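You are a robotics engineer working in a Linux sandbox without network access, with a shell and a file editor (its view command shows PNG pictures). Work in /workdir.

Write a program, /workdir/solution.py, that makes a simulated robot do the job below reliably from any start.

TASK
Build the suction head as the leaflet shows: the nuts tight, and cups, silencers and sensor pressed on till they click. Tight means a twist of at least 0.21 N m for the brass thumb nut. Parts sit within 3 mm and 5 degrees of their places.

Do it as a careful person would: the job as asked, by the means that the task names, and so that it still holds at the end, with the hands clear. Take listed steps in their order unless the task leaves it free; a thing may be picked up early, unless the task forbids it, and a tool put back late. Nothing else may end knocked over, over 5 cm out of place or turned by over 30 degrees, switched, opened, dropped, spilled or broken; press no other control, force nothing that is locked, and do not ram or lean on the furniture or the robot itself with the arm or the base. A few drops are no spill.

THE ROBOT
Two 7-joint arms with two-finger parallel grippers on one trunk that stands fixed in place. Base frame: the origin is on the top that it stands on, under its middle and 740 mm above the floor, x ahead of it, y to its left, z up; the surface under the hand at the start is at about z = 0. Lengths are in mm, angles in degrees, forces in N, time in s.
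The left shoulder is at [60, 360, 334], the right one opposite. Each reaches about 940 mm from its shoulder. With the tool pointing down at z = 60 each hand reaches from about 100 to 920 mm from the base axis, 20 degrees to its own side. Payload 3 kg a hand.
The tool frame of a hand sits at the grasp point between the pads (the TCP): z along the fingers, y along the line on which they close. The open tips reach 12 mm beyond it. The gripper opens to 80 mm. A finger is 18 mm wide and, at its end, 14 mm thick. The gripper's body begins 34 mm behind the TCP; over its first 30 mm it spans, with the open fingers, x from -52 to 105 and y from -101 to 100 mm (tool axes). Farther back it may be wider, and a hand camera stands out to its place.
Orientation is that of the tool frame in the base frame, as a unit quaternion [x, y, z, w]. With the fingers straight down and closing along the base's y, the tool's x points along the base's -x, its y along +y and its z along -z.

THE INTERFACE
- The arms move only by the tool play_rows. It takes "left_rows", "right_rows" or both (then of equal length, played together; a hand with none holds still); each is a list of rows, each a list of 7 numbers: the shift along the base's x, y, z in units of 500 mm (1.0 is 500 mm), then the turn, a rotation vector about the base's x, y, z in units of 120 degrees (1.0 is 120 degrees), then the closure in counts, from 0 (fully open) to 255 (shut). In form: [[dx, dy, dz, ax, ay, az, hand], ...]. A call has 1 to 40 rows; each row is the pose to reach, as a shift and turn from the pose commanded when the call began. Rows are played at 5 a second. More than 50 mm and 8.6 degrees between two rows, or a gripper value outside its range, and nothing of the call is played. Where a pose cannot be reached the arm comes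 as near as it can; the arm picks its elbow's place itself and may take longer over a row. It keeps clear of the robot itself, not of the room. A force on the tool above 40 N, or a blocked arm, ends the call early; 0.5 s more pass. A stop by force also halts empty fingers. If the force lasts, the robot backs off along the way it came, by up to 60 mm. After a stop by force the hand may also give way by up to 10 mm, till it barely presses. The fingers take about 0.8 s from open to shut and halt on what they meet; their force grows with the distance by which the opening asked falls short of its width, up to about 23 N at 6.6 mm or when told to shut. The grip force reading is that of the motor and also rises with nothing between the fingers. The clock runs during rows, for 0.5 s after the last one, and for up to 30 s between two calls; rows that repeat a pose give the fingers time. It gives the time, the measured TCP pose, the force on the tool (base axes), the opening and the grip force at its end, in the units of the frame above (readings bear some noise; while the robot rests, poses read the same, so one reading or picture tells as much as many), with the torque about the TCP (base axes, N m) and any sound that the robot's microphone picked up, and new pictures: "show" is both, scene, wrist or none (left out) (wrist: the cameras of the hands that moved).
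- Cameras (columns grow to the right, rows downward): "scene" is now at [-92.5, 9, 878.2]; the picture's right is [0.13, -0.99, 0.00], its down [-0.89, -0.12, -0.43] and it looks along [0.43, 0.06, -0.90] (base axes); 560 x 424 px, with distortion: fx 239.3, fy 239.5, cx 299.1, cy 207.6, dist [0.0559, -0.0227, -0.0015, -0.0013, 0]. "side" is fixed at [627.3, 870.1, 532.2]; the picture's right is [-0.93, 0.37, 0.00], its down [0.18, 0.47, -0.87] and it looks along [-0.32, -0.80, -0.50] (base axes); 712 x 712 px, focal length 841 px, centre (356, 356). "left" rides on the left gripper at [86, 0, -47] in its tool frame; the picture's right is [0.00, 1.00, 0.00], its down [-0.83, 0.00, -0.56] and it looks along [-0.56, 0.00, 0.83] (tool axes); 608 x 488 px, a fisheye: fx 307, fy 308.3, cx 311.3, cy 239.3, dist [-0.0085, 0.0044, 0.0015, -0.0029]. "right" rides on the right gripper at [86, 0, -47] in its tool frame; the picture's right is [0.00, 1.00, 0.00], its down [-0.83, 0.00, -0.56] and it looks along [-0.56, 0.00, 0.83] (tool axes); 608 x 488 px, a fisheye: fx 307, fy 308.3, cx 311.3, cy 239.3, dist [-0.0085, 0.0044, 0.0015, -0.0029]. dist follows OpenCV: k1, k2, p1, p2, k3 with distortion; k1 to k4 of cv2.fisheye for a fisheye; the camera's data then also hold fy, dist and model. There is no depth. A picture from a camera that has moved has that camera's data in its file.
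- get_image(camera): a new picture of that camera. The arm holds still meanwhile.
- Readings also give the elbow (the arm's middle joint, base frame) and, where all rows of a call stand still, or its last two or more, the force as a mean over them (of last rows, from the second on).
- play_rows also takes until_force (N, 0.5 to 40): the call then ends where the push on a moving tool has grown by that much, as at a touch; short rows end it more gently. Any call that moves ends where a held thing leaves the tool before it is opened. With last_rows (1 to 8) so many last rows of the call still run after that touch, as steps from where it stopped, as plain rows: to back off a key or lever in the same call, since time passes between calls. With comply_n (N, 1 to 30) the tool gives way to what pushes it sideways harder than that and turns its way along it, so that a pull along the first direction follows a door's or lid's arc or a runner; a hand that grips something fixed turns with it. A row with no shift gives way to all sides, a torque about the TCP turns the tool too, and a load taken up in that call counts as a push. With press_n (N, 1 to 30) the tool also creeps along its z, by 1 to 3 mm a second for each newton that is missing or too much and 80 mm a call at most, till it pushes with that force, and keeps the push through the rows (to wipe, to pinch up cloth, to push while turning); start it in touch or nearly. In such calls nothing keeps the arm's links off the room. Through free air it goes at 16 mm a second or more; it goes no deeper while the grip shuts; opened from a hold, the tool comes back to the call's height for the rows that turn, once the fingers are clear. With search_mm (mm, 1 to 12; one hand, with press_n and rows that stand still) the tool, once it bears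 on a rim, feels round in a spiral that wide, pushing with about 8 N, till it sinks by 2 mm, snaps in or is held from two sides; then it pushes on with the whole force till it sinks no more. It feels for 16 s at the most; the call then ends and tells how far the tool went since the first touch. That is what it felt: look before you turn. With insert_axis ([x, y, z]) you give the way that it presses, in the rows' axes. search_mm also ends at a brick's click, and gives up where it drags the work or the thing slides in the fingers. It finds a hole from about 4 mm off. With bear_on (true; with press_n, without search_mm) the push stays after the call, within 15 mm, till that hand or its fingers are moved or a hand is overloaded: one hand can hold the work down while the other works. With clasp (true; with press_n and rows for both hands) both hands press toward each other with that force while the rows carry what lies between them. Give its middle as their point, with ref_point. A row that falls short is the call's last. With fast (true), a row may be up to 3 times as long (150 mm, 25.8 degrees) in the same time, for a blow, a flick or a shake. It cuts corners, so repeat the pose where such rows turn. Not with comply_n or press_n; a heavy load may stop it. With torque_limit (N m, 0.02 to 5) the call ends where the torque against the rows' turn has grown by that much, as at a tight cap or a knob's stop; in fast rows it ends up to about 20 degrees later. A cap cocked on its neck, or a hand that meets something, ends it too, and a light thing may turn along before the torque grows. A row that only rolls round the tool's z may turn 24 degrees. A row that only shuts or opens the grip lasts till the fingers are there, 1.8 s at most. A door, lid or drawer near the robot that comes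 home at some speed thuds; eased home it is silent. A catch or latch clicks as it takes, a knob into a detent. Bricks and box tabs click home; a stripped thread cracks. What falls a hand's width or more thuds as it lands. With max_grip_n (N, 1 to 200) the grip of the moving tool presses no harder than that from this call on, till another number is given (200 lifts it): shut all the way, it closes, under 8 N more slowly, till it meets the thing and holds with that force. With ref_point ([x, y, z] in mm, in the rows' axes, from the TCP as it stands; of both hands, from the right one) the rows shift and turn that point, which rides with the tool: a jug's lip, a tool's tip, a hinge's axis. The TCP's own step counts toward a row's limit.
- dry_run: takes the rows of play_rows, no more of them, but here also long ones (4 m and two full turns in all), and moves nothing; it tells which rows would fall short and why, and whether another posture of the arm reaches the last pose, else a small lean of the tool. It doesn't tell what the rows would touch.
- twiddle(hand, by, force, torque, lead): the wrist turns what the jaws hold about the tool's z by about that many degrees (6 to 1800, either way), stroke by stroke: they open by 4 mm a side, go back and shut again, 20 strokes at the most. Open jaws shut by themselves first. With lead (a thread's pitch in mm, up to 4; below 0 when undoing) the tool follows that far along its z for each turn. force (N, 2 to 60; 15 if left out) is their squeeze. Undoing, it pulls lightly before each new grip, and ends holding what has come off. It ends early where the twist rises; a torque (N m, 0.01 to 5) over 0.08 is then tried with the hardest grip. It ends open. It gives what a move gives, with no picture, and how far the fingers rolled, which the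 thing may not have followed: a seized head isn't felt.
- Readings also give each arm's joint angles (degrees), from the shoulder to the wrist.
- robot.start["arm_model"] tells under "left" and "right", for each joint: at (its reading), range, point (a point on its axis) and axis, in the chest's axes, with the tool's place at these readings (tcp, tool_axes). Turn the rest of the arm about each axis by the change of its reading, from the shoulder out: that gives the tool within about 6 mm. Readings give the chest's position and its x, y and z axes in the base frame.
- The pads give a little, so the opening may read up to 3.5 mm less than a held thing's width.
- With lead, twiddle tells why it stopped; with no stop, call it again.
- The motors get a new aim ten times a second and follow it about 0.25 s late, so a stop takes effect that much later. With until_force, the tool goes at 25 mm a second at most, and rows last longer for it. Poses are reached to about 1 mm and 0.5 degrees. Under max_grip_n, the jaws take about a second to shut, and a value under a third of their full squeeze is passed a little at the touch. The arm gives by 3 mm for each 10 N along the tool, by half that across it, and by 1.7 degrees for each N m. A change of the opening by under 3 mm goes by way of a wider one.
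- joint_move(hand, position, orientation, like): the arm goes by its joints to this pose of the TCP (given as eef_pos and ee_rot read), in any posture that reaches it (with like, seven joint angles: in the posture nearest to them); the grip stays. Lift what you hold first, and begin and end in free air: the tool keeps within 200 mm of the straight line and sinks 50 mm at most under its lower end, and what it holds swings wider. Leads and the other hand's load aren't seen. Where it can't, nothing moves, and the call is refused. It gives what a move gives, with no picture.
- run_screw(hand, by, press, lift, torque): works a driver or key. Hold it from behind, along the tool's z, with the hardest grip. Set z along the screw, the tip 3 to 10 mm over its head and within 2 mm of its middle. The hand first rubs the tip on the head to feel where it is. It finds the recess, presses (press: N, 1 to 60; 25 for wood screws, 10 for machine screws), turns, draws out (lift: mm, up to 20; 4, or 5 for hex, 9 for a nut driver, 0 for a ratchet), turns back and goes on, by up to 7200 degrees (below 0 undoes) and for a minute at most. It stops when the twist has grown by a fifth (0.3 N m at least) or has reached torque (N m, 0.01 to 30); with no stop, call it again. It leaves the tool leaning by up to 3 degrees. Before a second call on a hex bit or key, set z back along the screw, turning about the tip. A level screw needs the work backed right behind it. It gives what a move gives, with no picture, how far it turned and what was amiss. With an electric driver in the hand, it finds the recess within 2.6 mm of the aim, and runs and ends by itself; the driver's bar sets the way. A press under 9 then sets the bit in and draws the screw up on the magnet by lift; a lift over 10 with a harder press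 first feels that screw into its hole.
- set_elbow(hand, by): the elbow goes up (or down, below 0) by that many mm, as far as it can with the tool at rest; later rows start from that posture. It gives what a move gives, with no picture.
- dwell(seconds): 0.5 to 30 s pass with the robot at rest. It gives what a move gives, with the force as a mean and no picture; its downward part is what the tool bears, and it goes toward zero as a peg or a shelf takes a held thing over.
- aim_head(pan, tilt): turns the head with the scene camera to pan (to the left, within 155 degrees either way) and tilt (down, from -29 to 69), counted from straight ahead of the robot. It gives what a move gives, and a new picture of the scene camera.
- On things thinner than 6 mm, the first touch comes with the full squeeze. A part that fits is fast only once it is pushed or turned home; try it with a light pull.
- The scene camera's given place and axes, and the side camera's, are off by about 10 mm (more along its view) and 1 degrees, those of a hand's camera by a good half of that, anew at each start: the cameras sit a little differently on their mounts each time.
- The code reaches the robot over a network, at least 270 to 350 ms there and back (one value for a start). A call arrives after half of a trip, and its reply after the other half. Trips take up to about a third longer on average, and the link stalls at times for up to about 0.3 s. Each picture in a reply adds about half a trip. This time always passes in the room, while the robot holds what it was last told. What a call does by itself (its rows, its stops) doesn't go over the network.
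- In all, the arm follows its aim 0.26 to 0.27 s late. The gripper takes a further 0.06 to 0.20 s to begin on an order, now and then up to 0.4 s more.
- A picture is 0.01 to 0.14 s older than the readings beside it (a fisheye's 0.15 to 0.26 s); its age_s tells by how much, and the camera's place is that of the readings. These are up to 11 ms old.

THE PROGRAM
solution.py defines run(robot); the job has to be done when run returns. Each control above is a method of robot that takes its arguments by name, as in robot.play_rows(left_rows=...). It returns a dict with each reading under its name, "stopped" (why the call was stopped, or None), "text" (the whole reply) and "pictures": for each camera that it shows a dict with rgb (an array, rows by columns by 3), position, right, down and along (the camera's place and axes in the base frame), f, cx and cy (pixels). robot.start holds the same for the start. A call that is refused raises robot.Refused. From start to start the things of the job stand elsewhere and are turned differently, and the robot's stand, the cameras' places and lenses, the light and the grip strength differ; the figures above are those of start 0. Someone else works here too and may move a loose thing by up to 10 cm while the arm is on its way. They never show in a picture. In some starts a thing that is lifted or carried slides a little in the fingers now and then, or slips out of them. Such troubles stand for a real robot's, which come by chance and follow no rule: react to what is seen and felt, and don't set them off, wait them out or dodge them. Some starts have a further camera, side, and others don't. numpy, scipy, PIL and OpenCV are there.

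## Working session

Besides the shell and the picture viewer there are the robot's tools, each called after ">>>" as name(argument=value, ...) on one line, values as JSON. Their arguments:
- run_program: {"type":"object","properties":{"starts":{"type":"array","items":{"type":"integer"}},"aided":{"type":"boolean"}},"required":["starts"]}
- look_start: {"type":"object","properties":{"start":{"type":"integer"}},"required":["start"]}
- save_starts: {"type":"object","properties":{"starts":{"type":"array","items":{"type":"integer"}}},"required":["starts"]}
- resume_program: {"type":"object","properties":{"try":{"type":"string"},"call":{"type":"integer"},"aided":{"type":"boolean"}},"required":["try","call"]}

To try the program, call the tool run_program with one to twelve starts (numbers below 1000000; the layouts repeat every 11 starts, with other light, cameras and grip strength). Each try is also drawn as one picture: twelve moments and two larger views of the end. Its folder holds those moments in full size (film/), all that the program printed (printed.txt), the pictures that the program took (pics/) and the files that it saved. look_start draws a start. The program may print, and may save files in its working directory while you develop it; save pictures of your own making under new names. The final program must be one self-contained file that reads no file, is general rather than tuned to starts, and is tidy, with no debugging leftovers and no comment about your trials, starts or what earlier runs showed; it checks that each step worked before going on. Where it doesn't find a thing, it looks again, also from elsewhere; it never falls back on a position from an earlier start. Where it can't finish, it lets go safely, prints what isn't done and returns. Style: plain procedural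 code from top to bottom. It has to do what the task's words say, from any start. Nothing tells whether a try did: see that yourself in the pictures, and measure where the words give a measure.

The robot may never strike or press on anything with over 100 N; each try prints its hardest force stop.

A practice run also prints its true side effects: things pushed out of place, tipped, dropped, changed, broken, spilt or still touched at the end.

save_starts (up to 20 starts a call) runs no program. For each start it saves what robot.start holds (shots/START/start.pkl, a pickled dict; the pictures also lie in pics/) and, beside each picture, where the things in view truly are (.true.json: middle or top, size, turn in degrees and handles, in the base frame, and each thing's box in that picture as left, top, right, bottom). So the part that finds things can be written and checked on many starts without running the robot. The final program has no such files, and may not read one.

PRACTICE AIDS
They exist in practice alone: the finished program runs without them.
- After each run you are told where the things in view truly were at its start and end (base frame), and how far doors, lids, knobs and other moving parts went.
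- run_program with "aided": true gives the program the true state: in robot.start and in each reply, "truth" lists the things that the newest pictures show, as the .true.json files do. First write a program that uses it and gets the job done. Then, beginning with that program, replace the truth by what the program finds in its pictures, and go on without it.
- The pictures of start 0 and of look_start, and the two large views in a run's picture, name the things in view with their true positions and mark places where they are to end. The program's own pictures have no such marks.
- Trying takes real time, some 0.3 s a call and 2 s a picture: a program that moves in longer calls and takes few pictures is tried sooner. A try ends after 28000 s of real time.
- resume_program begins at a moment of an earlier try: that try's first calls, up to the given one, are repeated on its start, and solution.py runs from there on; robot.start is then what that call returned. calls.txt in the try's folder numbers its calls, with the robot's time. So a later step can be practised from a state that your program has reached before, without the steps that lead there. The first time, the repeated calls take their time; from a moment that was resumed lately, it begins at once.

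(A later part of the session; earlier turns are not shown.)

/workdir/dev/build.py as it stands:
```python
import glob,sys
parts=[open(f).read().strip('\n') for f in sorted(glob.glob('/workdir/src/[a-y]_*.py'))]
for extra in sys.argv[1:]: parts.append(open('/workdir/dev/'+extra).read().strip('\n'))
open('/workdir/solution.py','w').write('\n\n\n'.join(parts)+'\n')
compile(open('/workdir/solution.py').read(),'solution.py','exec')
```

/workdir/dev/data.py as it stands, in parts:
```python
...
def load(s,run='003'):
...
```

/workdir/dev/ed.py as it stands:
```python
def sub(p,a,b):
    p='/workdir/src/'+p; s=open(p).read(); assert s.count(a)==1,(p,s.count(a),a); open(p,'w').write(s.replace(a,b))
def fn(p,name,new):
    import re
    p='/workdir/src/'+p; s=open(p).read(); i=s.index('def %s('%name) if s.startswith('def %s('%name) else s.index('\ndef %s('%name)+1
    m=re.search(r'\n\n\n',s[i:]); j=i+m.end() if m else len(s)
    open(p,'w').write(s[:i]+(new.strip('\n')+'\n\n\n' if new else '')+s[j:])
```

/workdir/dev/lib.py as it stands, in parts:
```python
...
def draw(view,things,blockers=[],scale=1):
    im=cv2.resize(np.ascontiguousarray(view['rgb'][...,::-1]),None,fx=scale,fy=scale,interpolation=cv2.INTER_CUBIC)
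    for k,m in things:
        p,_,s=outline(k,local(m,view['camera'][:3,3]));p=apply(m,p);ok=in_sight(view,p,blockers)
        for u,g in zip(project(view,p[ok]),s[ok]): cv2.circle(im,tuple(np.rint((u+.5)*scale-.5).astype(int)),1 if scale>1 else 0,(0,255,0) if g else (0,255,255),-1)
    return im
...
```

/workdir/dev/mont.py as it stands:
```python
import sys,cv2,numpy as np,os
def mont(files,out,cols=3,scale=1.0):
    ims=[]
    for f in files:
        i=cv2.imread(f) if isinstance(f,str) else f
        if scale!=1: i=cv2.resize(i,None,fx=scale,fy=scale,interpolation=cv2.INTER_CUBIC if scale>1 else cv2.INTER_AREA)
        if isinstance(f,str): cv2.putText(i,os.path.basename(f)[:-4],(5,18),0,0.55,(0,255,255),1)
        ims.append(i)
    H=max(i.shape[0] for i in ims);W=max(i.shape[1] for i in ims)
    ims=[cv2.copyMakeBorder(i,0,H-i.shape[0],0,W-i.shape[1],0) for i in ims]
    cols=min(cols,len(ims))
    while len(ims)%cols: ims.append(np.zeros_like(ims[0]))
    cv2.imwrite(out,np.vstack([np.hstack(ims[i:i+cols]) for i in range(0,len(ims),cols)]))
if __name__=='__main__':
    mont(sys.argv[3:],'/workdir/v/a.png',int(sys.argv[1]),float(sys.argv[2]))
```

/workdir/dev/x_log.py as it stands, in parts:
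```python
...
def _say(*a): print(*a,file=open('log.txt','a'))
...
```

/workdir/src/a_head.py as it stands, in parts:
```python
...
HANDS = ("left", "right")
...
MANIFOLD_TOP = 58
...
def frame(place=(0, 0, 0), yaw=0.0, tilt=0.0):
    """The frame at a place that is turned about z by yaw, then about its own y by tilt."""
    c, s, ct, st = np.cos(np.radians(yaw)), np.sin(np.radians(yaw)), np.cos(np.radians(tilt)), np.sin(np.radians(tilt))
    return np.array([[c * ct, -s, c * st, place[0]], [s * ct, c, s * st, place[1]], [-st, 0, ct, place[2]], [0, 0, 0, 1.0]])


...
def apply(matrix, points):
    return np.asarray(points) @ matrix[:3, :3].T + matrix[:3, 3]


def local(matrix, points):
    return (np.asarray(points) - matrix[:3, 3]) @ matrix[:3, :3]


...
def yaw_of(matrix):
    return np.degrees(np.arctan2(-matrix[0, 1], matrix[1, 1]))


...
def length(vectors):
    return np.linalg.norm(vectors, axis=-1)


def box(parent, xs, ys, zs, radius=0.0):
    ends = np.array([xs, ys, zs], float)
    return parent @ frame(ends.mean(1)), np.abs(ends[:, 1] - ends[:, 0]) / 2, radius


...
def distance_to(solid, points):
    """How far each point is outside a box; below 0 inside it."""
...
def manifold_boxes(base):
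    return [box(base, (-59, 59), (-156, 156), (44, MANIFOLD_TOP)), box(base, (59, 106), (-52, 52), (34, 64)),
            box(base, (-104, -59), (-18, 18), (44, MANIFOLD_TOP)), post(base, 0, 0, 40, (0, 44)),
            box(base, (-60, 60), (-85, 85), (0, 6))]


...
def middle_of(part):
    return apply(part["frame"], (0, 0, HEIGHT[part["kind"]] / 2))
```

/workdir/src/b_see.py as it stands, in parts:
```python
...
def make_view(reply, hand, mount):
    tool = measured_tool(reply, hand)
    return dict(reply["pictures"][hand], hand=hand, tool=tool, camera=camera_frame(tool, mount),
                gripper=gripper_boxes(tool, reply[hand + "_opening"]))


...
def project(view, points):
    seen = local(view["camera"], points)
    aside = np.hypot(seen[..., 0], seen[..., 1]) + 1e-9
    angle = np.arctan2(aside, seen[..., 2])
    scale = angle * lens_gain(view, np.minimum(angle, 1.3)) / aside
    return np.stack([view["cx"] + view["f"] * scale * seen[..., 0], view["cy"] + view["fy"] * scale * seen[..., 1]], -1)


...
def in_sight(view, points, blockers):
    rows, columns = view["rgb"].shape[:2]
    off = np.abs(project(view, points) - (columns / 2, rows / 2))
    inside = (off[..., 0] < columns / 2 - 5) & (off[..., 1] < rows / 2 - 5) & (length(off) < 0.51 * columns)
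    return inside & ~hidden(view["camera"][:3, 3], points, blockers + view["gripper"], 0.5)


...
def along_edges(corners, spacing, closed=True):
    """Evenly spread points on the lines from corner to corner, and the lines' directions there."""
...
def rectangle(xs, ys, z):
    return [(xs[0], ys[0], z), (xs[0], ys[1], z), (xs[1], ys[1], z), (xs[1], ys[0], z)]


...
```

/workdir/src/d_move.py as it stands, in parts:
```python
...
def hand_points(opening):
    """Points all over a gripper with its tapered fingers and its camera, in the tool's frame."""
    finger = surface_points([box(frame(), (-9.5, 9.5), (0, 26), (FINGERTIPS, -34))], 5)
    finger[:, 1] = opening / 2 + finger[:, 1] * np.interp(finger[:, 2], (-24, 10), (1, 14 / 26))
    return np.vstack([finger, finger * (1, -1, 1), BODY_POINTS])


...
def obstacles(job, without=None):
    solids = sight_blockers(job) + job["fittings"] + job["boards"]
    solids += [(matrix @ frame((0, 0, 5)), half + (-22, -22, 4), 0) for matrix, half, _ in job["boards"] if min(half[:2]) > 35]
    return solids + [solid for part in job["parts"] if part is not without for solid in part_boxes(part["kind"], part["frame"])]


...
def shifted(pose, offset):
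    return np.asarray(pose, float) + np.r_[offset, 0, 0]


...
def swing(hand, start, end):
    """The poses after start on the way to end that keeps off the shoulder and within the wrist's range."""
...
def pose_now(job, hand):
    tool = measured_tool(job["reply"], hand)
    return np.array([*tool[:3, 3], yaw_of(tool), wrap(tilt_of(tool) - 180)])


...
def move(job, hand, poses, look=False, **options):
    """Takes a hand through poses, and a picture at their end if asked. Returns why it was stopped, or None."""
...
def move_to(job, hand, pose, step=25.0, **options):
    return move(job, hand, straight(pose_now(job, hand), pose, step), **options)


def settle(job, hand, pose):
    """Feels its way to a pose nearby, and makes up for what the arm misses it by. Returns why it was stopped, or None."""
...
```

View /workdir/v/a.png

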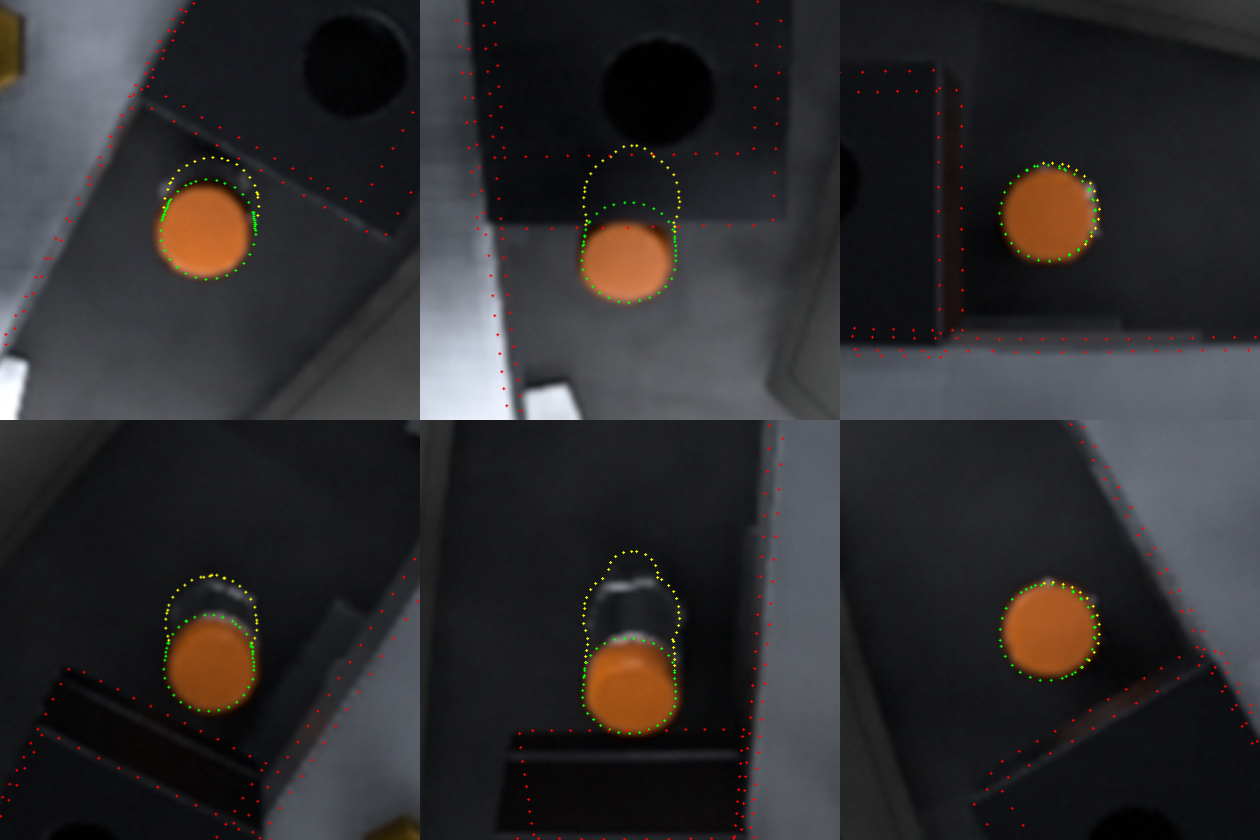

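```bash
cd /workdir/dev; PYTHONPATH=$PYTHONPATH:/workdir/dev python - <<'EOF'
from ed import *
sub('a_head.py','(-52, 52), (34, 64))','(-52, 52), (40, 64))')
EOF
cat > q.py <<'EOF'
from lib import *
from scipy.optimize import differential_evolution as de
job=pickle.load(open('../runs/019_start24/job.pkl','rb'))
part=[p for p in job['parts'] if p['kind']=='sensor'][0];job['parts']=[part]
solids=[s for s in obstacles(job,part) if distance_to(s,middle_of(part))<150]
hp=hand_points(17.6+3)
def cl(T):
    P=apply(T,hp);return [distance_to(s,P).min() for s in solids]
def mk(v,q):
    yaw,pitch,roll,h,a,b=v
    T=frame(apply(part['frame'],(0,0,h)),yaw,180+pitch);R=np.eye(4);R[:3,:3]=Rotation.from_euler('x',roll,degrees=True).as_matrix()
    return T@R@frame((a*(8.5-q),0,-(3.25+b*(8.25-q))))
for q in (1.5,3,4.5):
  for yr,pr in (((-90,-20),(0,60)),((90,160),(-45,0))):
    for rr in ((0,1e-6),(-30,30)):
        r=de(lambda v:-min(cl(mk(v,q))),[yr,pr,rr,(20,44-q),(-1,1),(-1,1)],maxiter=40,popsize=10,seed=1,polish=False)
        print(q,'%.1f'%-r.fun,r.x.round(1),np.round(sorted(cl(mk(r.x,q)))[:4],1),np.argsort(cl(mk(r.x,q)))[:4],flush=True)
print([(local(job['base'],s[0][:3,3]).round()) for s in solids])
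EOF
python q.py
```

```text
1.5 -0.7 [-54.3   6.1   0.   42.3  -1.    0.9] [-0.7 -0.6 -0.6 12.8] [ 0  4  1 16]
1.5 -2.9 [-87.3  30.9  19.1  35.9  -0.3   0.8] [-2.9 -0.2  5.8  6.8] [ 4  0  1 16]
1.5 -2.0 [125.2  -3.1   0.   41.7   0.8   0.9] [-2.  -2.  -1.9 12.2] [ 4  1  0 16]
1.5 -2.3 [125.   -0.8   1.5  42.4   0.8   0.8] [-2.3 -1.9 -1.5 10.8] [ 0  1  4 16]
3 -2.3 [-51.6  13.6   0.   41.   -0.9   1. ] [-2.3 -2.3 -1.1 10.5] [ 4  1  0 16]
3 -2.7 [-90.   38.5  18.1  39.6  -0.8   0.1] [-2.7 -2.4  0.1  5.1] [ 4  0 16  1]
3 -3.4 [143.9 -32.4   0.   22.4   0.8   0.6] [-3.4 -3.3 -2.6 -1. ] [4 0 1 5]
3 -2.8 [101.1 -12.7 -26.2  36.    0.3  -0. ] [-2.8 -1.2  4.1 12.9] [4 0 1 5]
4.5 -3.5 [-54.2  17.    0.   33.7  -0.9   0.5] [-3.5 -3.1 -2.7  0.3] [ 4  0  1 16]
4.5 -2.5 [-83.   21.3  23.9  36.5  -0.1  -0.6] [-2.5 -2.5  3.2 12.8] [ 4  0  1 16]
4.5 -3.4 [128.9 -36.8   0.   37.6   0.9   0.6] [-3.4 -3.3 -3.3  2. ] [0 4 1 5]
4.5 -2.7 [102.9  -9.2 -28.   35.   -0.   -0.1] [-2.7 -1.5  1.7 10. ] [4 0 1 5]
[array([ 0.,  0., 51.]), array([83., -0., 49.]), array([ 0.,  0., 22.]), array([0., 0., 3.]), array([224.,  -8., 132.]), array([239., -11.,   4.]), array([32.,  0., 62.]), array([32., 58., 62.]), array([ 32., -58.,  62.]), array([-32.,  -0.,  62.]), array([-32., -58.,  62.]), array([32.,  0., 71.]), array([32., 58., 71.]), array([ 32., -58.,  71.]), array([-32.,  -0.,  71.]), array([-32., -58.,  71.]), array([  32., -116.,   65.]), array([ -32., -116.,   65.])]
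```

```bash
cd /workdir; cat > dev/x_exp.py <<'EOF'
def _run(robot):
    job = {"robot": robot, "reply": robot.start, "sounds": "", "opening": {hand: 20 for hand in HANDS}}
    h='right';A=lambda *a:np.array(a,float)
    def go(p):
        here=pose_now(job,h); move_to(job,h,np.r_[here[:2],200,here[3:]]); move(job,h,swing(h,pose_now(job,h),np.r_[p[:2],200,p[3:]])); move_to(job,h,p)
    def touch(tag,p,d):
        settle(job,h,p); move_to(job,h,shifted(p,d),step=0.8,until_force=3); q=pose_now(job,h); _say('T',tag,q.round(1),job['reply'][h+'_opening'],job['reply'][h+'_ft_force'],bool(job['reply']['stopped'])); move_to(job,h,p)
    go(A(226,-37,68,90,0))
    for z,x in ((69,229),(67,228),(64,227),(58,224),(52,222),(46,220),(38,217)): touch('thick',A(x,-37,z,90,0),(12,0,0))
    go(A(243,-37,68,0,0))
    for z in (69,66,58,50): touch('wide',A(243,-37,z,0,0),(12,0,0))
    go(A(280,-230,40,0,0))
    for p,z in ((0,17),(20,19),(35,20),(45,20),(55,26),(62,33),(70,42)): touch('pitch',A(280,-230,z,0,p),(0,0,-25))
EOF
python dev/build.py x_log.py x_exp.py
```

```text
(no output)
```

>>> resume_program(try="019_start24", call=35)

```text
start 24: the program ran to its end; ended at 205 s after 68 calls; force stops 5, the hardest at 57 N; side effects: head plate2 is still touched; picture: runs/020_start24/film.png
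truly, at the start (base frame, mm): slotted side plate middle [176.0, 184.0, 31.0], turned -84.0 degrees; slotted side plate middle [332.0, -122.0, 31.0], turned -76.0 degrees; ejector cartridge middle [188.0, -113.0, 21.0], turned 20.0 degrees; ejector cartridge middle [270.0, -338.0, 21.0], turned -120.0 degrees; suction cup middle [523.0, 440.0, 17.0], turned -155.0 degrees; suction cup middle [292.0, 563.0, 17.0], turned 39.0 degrees; suction cup middle [461.0, 475.0, 17.0], turned 98.0 degrees; suction cup middle [184.0, 337.0, 15.0], turned -80.0 degrees; suction cup middle [40.0, 229.0, 17.0], turned -59.0 degrees; suction cup middle [348.0, 417.0, 25.0], turned 142.0 degrees; brass thumb nut middle [133.0, 33.0, 8.0], turned 15.0 degrees; brass thumb nut middle [118.0, 87.0, 8.0], turned 159.0 degrees; brass thumb nut middle [278.0, -438.0, 8.0], turned 52.0 degrees; brass thumb nut middle [357.0, -390.0, 8.0], turned -105.0 degrees; silencer middle [44.0, -200.0, 17.0], turned -119.0 degrees; silencer middle [446.0, -234.0, 17.0], turned 111.0 degrees
truly, at the end (base frame, mm): slotted side plate middle [176.0, 184.0, 31.0], turned -84.0 degrees; slotted side plate middle [340.0, -113.0, 31.0], turned -75.0 degrees; ejector cartridge middle [188.0, -113.0, 21.0], turned 20.0 degrees; ejector cartridge middle [270.0, -338.0, 21.0], turned -120.0 degrees; suction cup middle [523.0, 440.0, 17.0], turned -155.0 degrees; suction cup middle [292.0, 563.0, 17.0], turned 39.0 degrees; suction cup middle [461.0, 475.0, 17.0], turned 98.0 degrees; suction cup middle [184.0, 337.0, 15.0], turned -80.0 degrees; suction cup middle [40.0, 229.0, 17.0], turned -59.0 degrees; suction cup middle [348.0, 417.0, 25.0], turned 142.0 degrees; brass thumb nut middle [133.0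, 33.0, 8.0], turned 15.0 degrees; brass thumb nut middle [118.0, 87.0, 8.0], turned 159.0 degrees; brass thumb nut middle [278.0, -438.0, 8.0], turned 52.0 degrees; brass thumb nut middle [357.0, -390.0, 8.0], turned -105.0 degrees; silencer middle [44.0, -200.0, 17.0], turned -119.0 degrees; silencer middle [446.0, -234.0, 17.0], turned 111.0 degrees
```

```bash
cd /workdir; grep -E "^T " runs/020_start24/log.txt
```

```text
T thick [ 2.308e+02 -3.710e+01  6.910e+01  9.000e+01 -2.000e-01] 19.9 [-1.1, -0.6, -0.8] True
T thick [ 2.306e+02 -3.680e+01  6.670e+01  9.000e+01 -2.000e-01] 20.0 [-1.6, 1.0, 0.4] True
T thick [ 2.306e+02 -3.660e+01  6.420e+01  9.000e+01 -2.000e-01] 19.8 [-2.0, -0.8, 1.0] True
T thick [230.6 -36.9  57.7  90.    0. ] 19.7 [-2.6, -0.9, 0.8] True
T thick [230.6 -36.   52.5  90.    0. ] 20.0 [-1.5, 1.6, -0.5] True
T thick [226.1 -36.4  46.7  90.    0. ] 20.0 [-1.4, -0.6, 1.4] True
T thick [221.5 -37.5  38.3  90.    0. ] 19.9 [-2.0, -0.3, 0.1] True
T wide [ 2.46e+02 -3.68e+01  6.90e+01 -1.00e-01 -3.00e-01] 20.3 [-1.1, 0.0, 0.2] True
T wide [ 2.461e+02 -3.670e+01  6.600e+01 -1.000e-01  1.000e-01] 20.3 [-0.1, -0.1, -0.1] True
T wide [ 2.46e+02 -3.74e+01  5.78e+01  2.00e-01  3.00e-01] 20.3 [-0.6, 0.1, 0.6] True
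T wide [ 2.458e+02 -3.730e+01  5.020e+01  2.000e-01 -2.000e-01] 20.3 [-0.2, 0.1, 0.8] True
T pitch [ 279.9 -219.1  200.6    0.6    0. ] 20.3 [-0.2, -0.5, -1.0] False
T pitch [ 279.9 -219.1  200.6    0.6    0. ] 20.3 [1.1, -0.2, 1.4] False
T pitch [ 2.801e+02 -2.286e+02  3.990e+01  2.000e-01  3.190e+01] 20.3 [-0.5, 0.0, 0.7] True
T pitch [ 279.5 -228.4   39.9    0.4   32.5] 20.3 [-1.6, -0.3, 3.2] True
T pitch [ 282.5 -228.7   38.9    0.8   35.5] 20.3 [0.0, -0.3, -0.3] True
T pitch [ 281.5 -228.5   45.     1.3   44.5] 20.3 [-0.2, 0.7, 0.3] True
T pitch [ 280.4 -227.7   48.     1.7   50.8] 20.3 [-0.1, -0.1, 1.5] True
```

```bash
cd /workdir; python - <<'EOF'
s=open('/workdir/dev/x_exp.py').read()
a=s.index("    go(A(226");b=s.index("    go(A(280")
s=(s[:a]+s[b:]).replace('280,-230','450,-440').replace('q.round(1)','q.round(1).tolist()')
open('/workdir/dev/x_exp.py','w').write(s)
EOF
python dev/build.py x_log.py x_exp.py; cd dev; python - <<'EOF'
from ed import *
sub('d_move.py','np.interp(finger[:, 2], (-24, 10), (1, 14 / 26))','np.interp(finger[:, 2], (-23, -5.5), (1, 0.55))')
sub('d_move.py','(-9.5, 9.5), (0, 26)','(-9, 9), (0, 26)')
sub('a_head.py','box(base, (-59, 59), (-156, 156), (44, MANIFOLD_TOP))','box(base, (-60, 60), (-156, 156), (44, MANIFOLD_TOP))')
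EOF
sed -i "s/^solids=/job['fixed']=stand_boxes()+manifold_boxes(job['base'])+job['fixed'][-2:]\nsolids=/; s/maxiter=40,popsize=10/maxiter=70,popsize=12/" q.py; python q.py
```

```text
1.5 0.8 [-56.1   3.6   0.   42.5  -1.    1. ] [ 0.8  0.8  0.8 13.6] [ 1  4  0 16]
1.5 -1.9 [-63.7  27.8  15.8  27.3  -0.5   0.9] [-1.9  4.1  4.8 12.8] [ 4  0  1 16]
1.5 0.4 [122.5  -0.6   0.   42.5   1.    1. ] [ 0.4  0.4  0.4 14.3] [ 1  4  0 16]
1.5 -0.1 [124.3  -0.2   1.9  41.9   1.    1. ] [-0.1 -0.   0.1 11.4] [ 0  1  4 16]
3 -0.3 [-56.8   3.7   0.   41.   -1.    1. ] [-0.3 -0.3 -0.2 10.5] [ 0  1  4 16]
3 0.3 [-54.3   9.8  -3.8  40.9  -1.    1. ] [0.3 0.4 0.4 5.3] [ 0  1  4 16]
3 -0.8 [122.5  -0.9   0.   40.9   1.    1. ] [-0.8 -0.8 -0.8 11.2] [ 4  1  0 16]
3 -2.3 [129.1  -9.6   6.7  35.5   0.9   0.9] [-2.3 -2.2 -1.6 -0.5] [ 0  4 16  1]
4.5 -1.9 [-49.1  15.1   0.   39.2  -1.    0.9] [-1.9 -1.9  0.6  7.4] [ 1  4  0 16]
4.5 -1.9 [-63.1  26.5  17.7  26.3  -0.6  -0.5] [-1.9  1.1  2.4  7.2] [ 4  1  0 16]
4.5 -1.6 [121.8  -1.6   0.   39.4   1.    1. ] [-1.6 -1.6 -1.6  8.1] [ 0  4  1 16]
4.5 -2.1 [122.2  -1.2   0.3  38.7   0.9   0.8] [-2.1 -2.1 -1.8  6.3] [ 0  1  4 16]
[array([ 0.,  0., 51.]), array([83., -0., 52.]), array([ 0.,  0., 22.]), array([0., 0., 3.]), array([224.,  -8., 132.]), array([239., -11.,   4.]), array([32.,  0., 62.]), array([32., 58., 62.]), array([ 32., -58.,  62.]), array([-32.,  -0.,  62.]), array([-32., -58.,  62.]), array([32.,  0., 71.]), array([32., 58., 71.]), array([ 32., -58.,  71.]), array([-32.,  -0.,  71.]), array([-32., -58.,  71.]), array([  32., -116.,   65.]), array([ -32., -116.,   65.])]
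```

>>> resume_program(try="019_start24", call=35)

```text
start 24: the program ran to its end; ended at 145 s after 28 calls; force stops 0; side effects: none; picture: runs/021_start24/film.png
truly, at the start (base frame, mm): slotted side plate middle [176.0, 184.0, 31.0], turned -84.0 degrees; slotted side plate middle [332.0, -122.0, 31.0], turned -76.0 degrees; ejector cartridge middle [188.0, -113.0, 21.0], turned 20.0 degrees; ejector cartridge middle [270.0, -338.0, 21.0], turned -120.0 degrees; suction cup middle [523.0, 440.0, 17.0], turned -155.0 degrees; suction cup middle [292.0, 563.0, 17.0], turned 39.0 degrees; suction cup middle [461.0, 475.0, 17.0], turned 98.0 degrees; suction cup middle [184.0, 337.0, 15.0], turned -80.0 degrees; suction cup middle [40.0, 229.0, 17.0], turned -59.0 degrees; suction cup middle [348.0, 417.0, 25.0], turned 142.0 degrees; brass thumb nut middle [133.0, 33.0, 8.0], turned 15.0 degrees; brass thumb nut middle [118.0, 87.0, 8.0], turned 159.0 degrees; brass thumb nut middle [278.0, -438.0, 8.0], turned 52.0 degrees; brass thumb nut middle [357.0, -390.0, 8.0], turned -105.0 degrees; silencer middle [44.0, -200.0, 17.0], turned -119.0 degrees; silencer middle [446.0, -234.0, 17.0], turned 111.0 degrees
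truly, at the end (base frame, mm): slotted side plate middle [176.0, 184.0, 31.0], turned -84.0 degrees; slotted side plate middle [332.0, -122.0, 31.0], turned -76.0 degrees; ejector cartridge middle [188.0, -113.0, 21.0], turned 20.0 degrees; ejector cartridge middle [270.0, -338.0, 21.0], turned -120.0 degrees; suction cup middle [523.0, 440.0, 17.0], turned -155.0 degrees; suction cup middle [292.0, 563.0, 17.0], turned 39.0 degrees; suction cup middle [461.0, 475.0, 17.0], turned 98.0 degrees; suction cup middle [184.0, 337.0, 15.0], turned -80.0 degrees; suction cup middle [40.0, 229.0, 17.0], turned -59.0 degrees; suction cup middle [348.0, 417.0, 25.0], turned 142.0 degrees; brass thumb nut middle [133.0, 33.0, 8.0], turned 15.0 degrees; brass thumb nut middle [118.0, 87.0, 8.0], turned 159.0 degrees; brass thumb nut middle [278.0, -438.0, 8.0], turned 52.0 degrees; brass thumb nut middle [357.0, -390.0, 8.0], turned -105.0 degrees; silencer middle [44.0, -200.0, 17.0], turned -119.0 degrees; silencer middle [446.0, -234.0, 17.0], turned 111.0 degrees
```

```bash
cd /workdir; grep -E "^T " runs/021_start24/log.txt
```

```text
T pitch [449.8, -439.4, 12.5, -0.2, -0.2] 20.4 [0.4, 0.6, 1.7] True
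T pitch [450.8, -440.8, 14.6, -0.0, 19.9] 20.4 [0.6, -0.4, 0.8] True
T pitch [450.1, -440.4, 15.1, -0.0, 35.2] 20.4 [-0.2, 0.4, 0.2] True
T pitch [450.1, -440.3, 14.9, -0.1, 45.0] 20.4 [-0.6, -0.7, 0.1] True
T pitch [449.9, -439.6, 16.6, 0.3, 54.8] 20.4 [-0.4, 0.0, -0.2] True
T pitch [450.6, -440.5, 25.1, 0.2, 62.3] 20.4 [0.5, 0.5, -0.1] True
T pitch [450.4, -439.9, 33.6, 0.0, 70.0] 20.4 [0.7, 1.8, 0.8] True
```

```bash
cd /workdir/dev; cat t16.py; python t16.py 018 2>&1 | cut -c1-900 | tail -12; cat > q.py <<'EOF'
from lib import *
job=pickle.load(open('../runs/019_start24/job.pkl','rb'));C=pickle.load(open('../runs/019_start24/calls.pkl','rb'))
F=sorted(glob.glob('../runs/019_start24/pics/*_left.png'));R=[c[3] for c in C if 'left' in c[3].get('pictures',{})];print(len(F),len(R))
b=job['boards'][0];print(b[0][:3,3],yaw_of(b[0]),b[1]);ims=[]
for f,r in zip(F,R):
    r['pictures']['left']['rgb']=cv2.imread(f)[...,::-1].copy();v=make_view(r,'left',job['mounts']['left'])
    if not in_sight(v,b[0][:3,3],[]): continue
    sc=length(v['camera'][:3,3]-b[0][:3,3])/150;im=draw(v,[],[],sc)
    for q in project(v,apply(b[0],[(x,y,z) for x in(-66,0,66) for y in(33,-33) for z in(4,13)]+list(along_edges(rectangle((-99,99),(-66,66),4),8)[0]))): cv2.circle(im,tuple(np.rint((q+.5)*sc-.5).astype(int)),1,(0,0,255),-1)
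    ims.append((sc,cv2.getRectSubPix(im,(480,480),tuple(float(a) for a in project(v,b[0][:3,3])*sc))))
mont([i for _,i in sorted(ims,key=lambda e:e[0])[:3]],'/workdir/v/a.png',3)
J=pickle.load(open('jobs2.pkl','rb'))
for s in J: print(s,[(b[1][:2]*2-4).round().tolist() for b in J[s]['boards']])
EOF
python q.py
```

```text
from lib import *
for run in sys.argv[1:]:
  for d in sorted(glob.glob(f'/workdir/runs/{run}_start*')):
    C=pickle.load(open(d+'/calls.pkl','rb'));out=[]
    last={};gr={}
    for n,name,kw,r in C[1:]:
        if name!='play_rows' or ('left_rows' in kw and 'right_rows' in kw): continue
        h='left' if 'left_rows' in kw else 'right';rows=np.array(kw[h+'_rows']);T=measured_tool(r,h)
        tr=[t for t in r.get('truth',[]) if t['name'] in KIND] if r['pictures'] else []
        near=min(tr,key=lambda t:length(np.array(t['centre'])-apply(T,(0,0,10 if rows[-1,6]==255 else 55)))) if tr else None
        if rows[-1,6]<255:
            gr.pop(h,None)
            if near: last[h]=near
        elif h not in gr and h in last: gr[h]=(local(T,last[h]['centre']),last[h],T)
        elif near and h in gr:
            dlt=local(T,near['centre'])-gr[h][0]
            out.append((n,KIND[near['name']][:3],dlt.round(0).astype(int).tolist(),near['tilt']) if length(dlt)>1.8 or near['tilt']>1 else '.')
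    print(d[-9:],*out)
8_start13 . . . . (75, 'sil', [0, -2, 0], 0) . . . (124, 'nut', [0, -2, 0], 0) . . . . . . (406, 'cup', [0, 2, 0], 2) . .
8_start14 . . (42, 'sil', [0, 2, 0], 1) . . . . . . . . . . (496, 'cup', [0, -1, 0], 2) . . . . (567, 'cup', [0, 1, 0], 2) (581, 'cup', [-93, -350, 79], 0)
8_start21 . . . . . . . . . . . . . . (454, 'cup', [0, 0, 0], 68) . . (493, 'cup', [1, 2, 0], 0) (504, 'cup', [0, 0, 0], 69) . . (563, 'cup', [-1, 1, 1], 2) . . . (627, 'pla', [266, 69, 154], 0) (638, 'cup', [-373, -155, 80], 0)
8 8
[298.15 368.55   4.  ] 7.125016689300537 [100.73  68.48   4.  ]
1 [[192.0, 132.0], [44.0, 84.0]]
2 [[198.0, 132.0], [48.0, 160.0]]
3 [[192.0, 132.0], [52.0, 160.0]]
4 [[132.0, 196.0], [52.0, 152.0]]
5 [[132.0, 192.0], [48.0, 160.0]]
6 [[132.0, 196.0], [48.0, 160.0]]
7 [[132.0, 196.0], [44.0, 144.0]]
8 [[132.0, 192.0], [48.0, 156.0]]
9 [[132.0, 192.0], [48.0, 160.0]]
10 [[138.0, 198.0], [48.0, 161.0]]
11 [[132.0, 196.0], [44.0, 84.0]]
```

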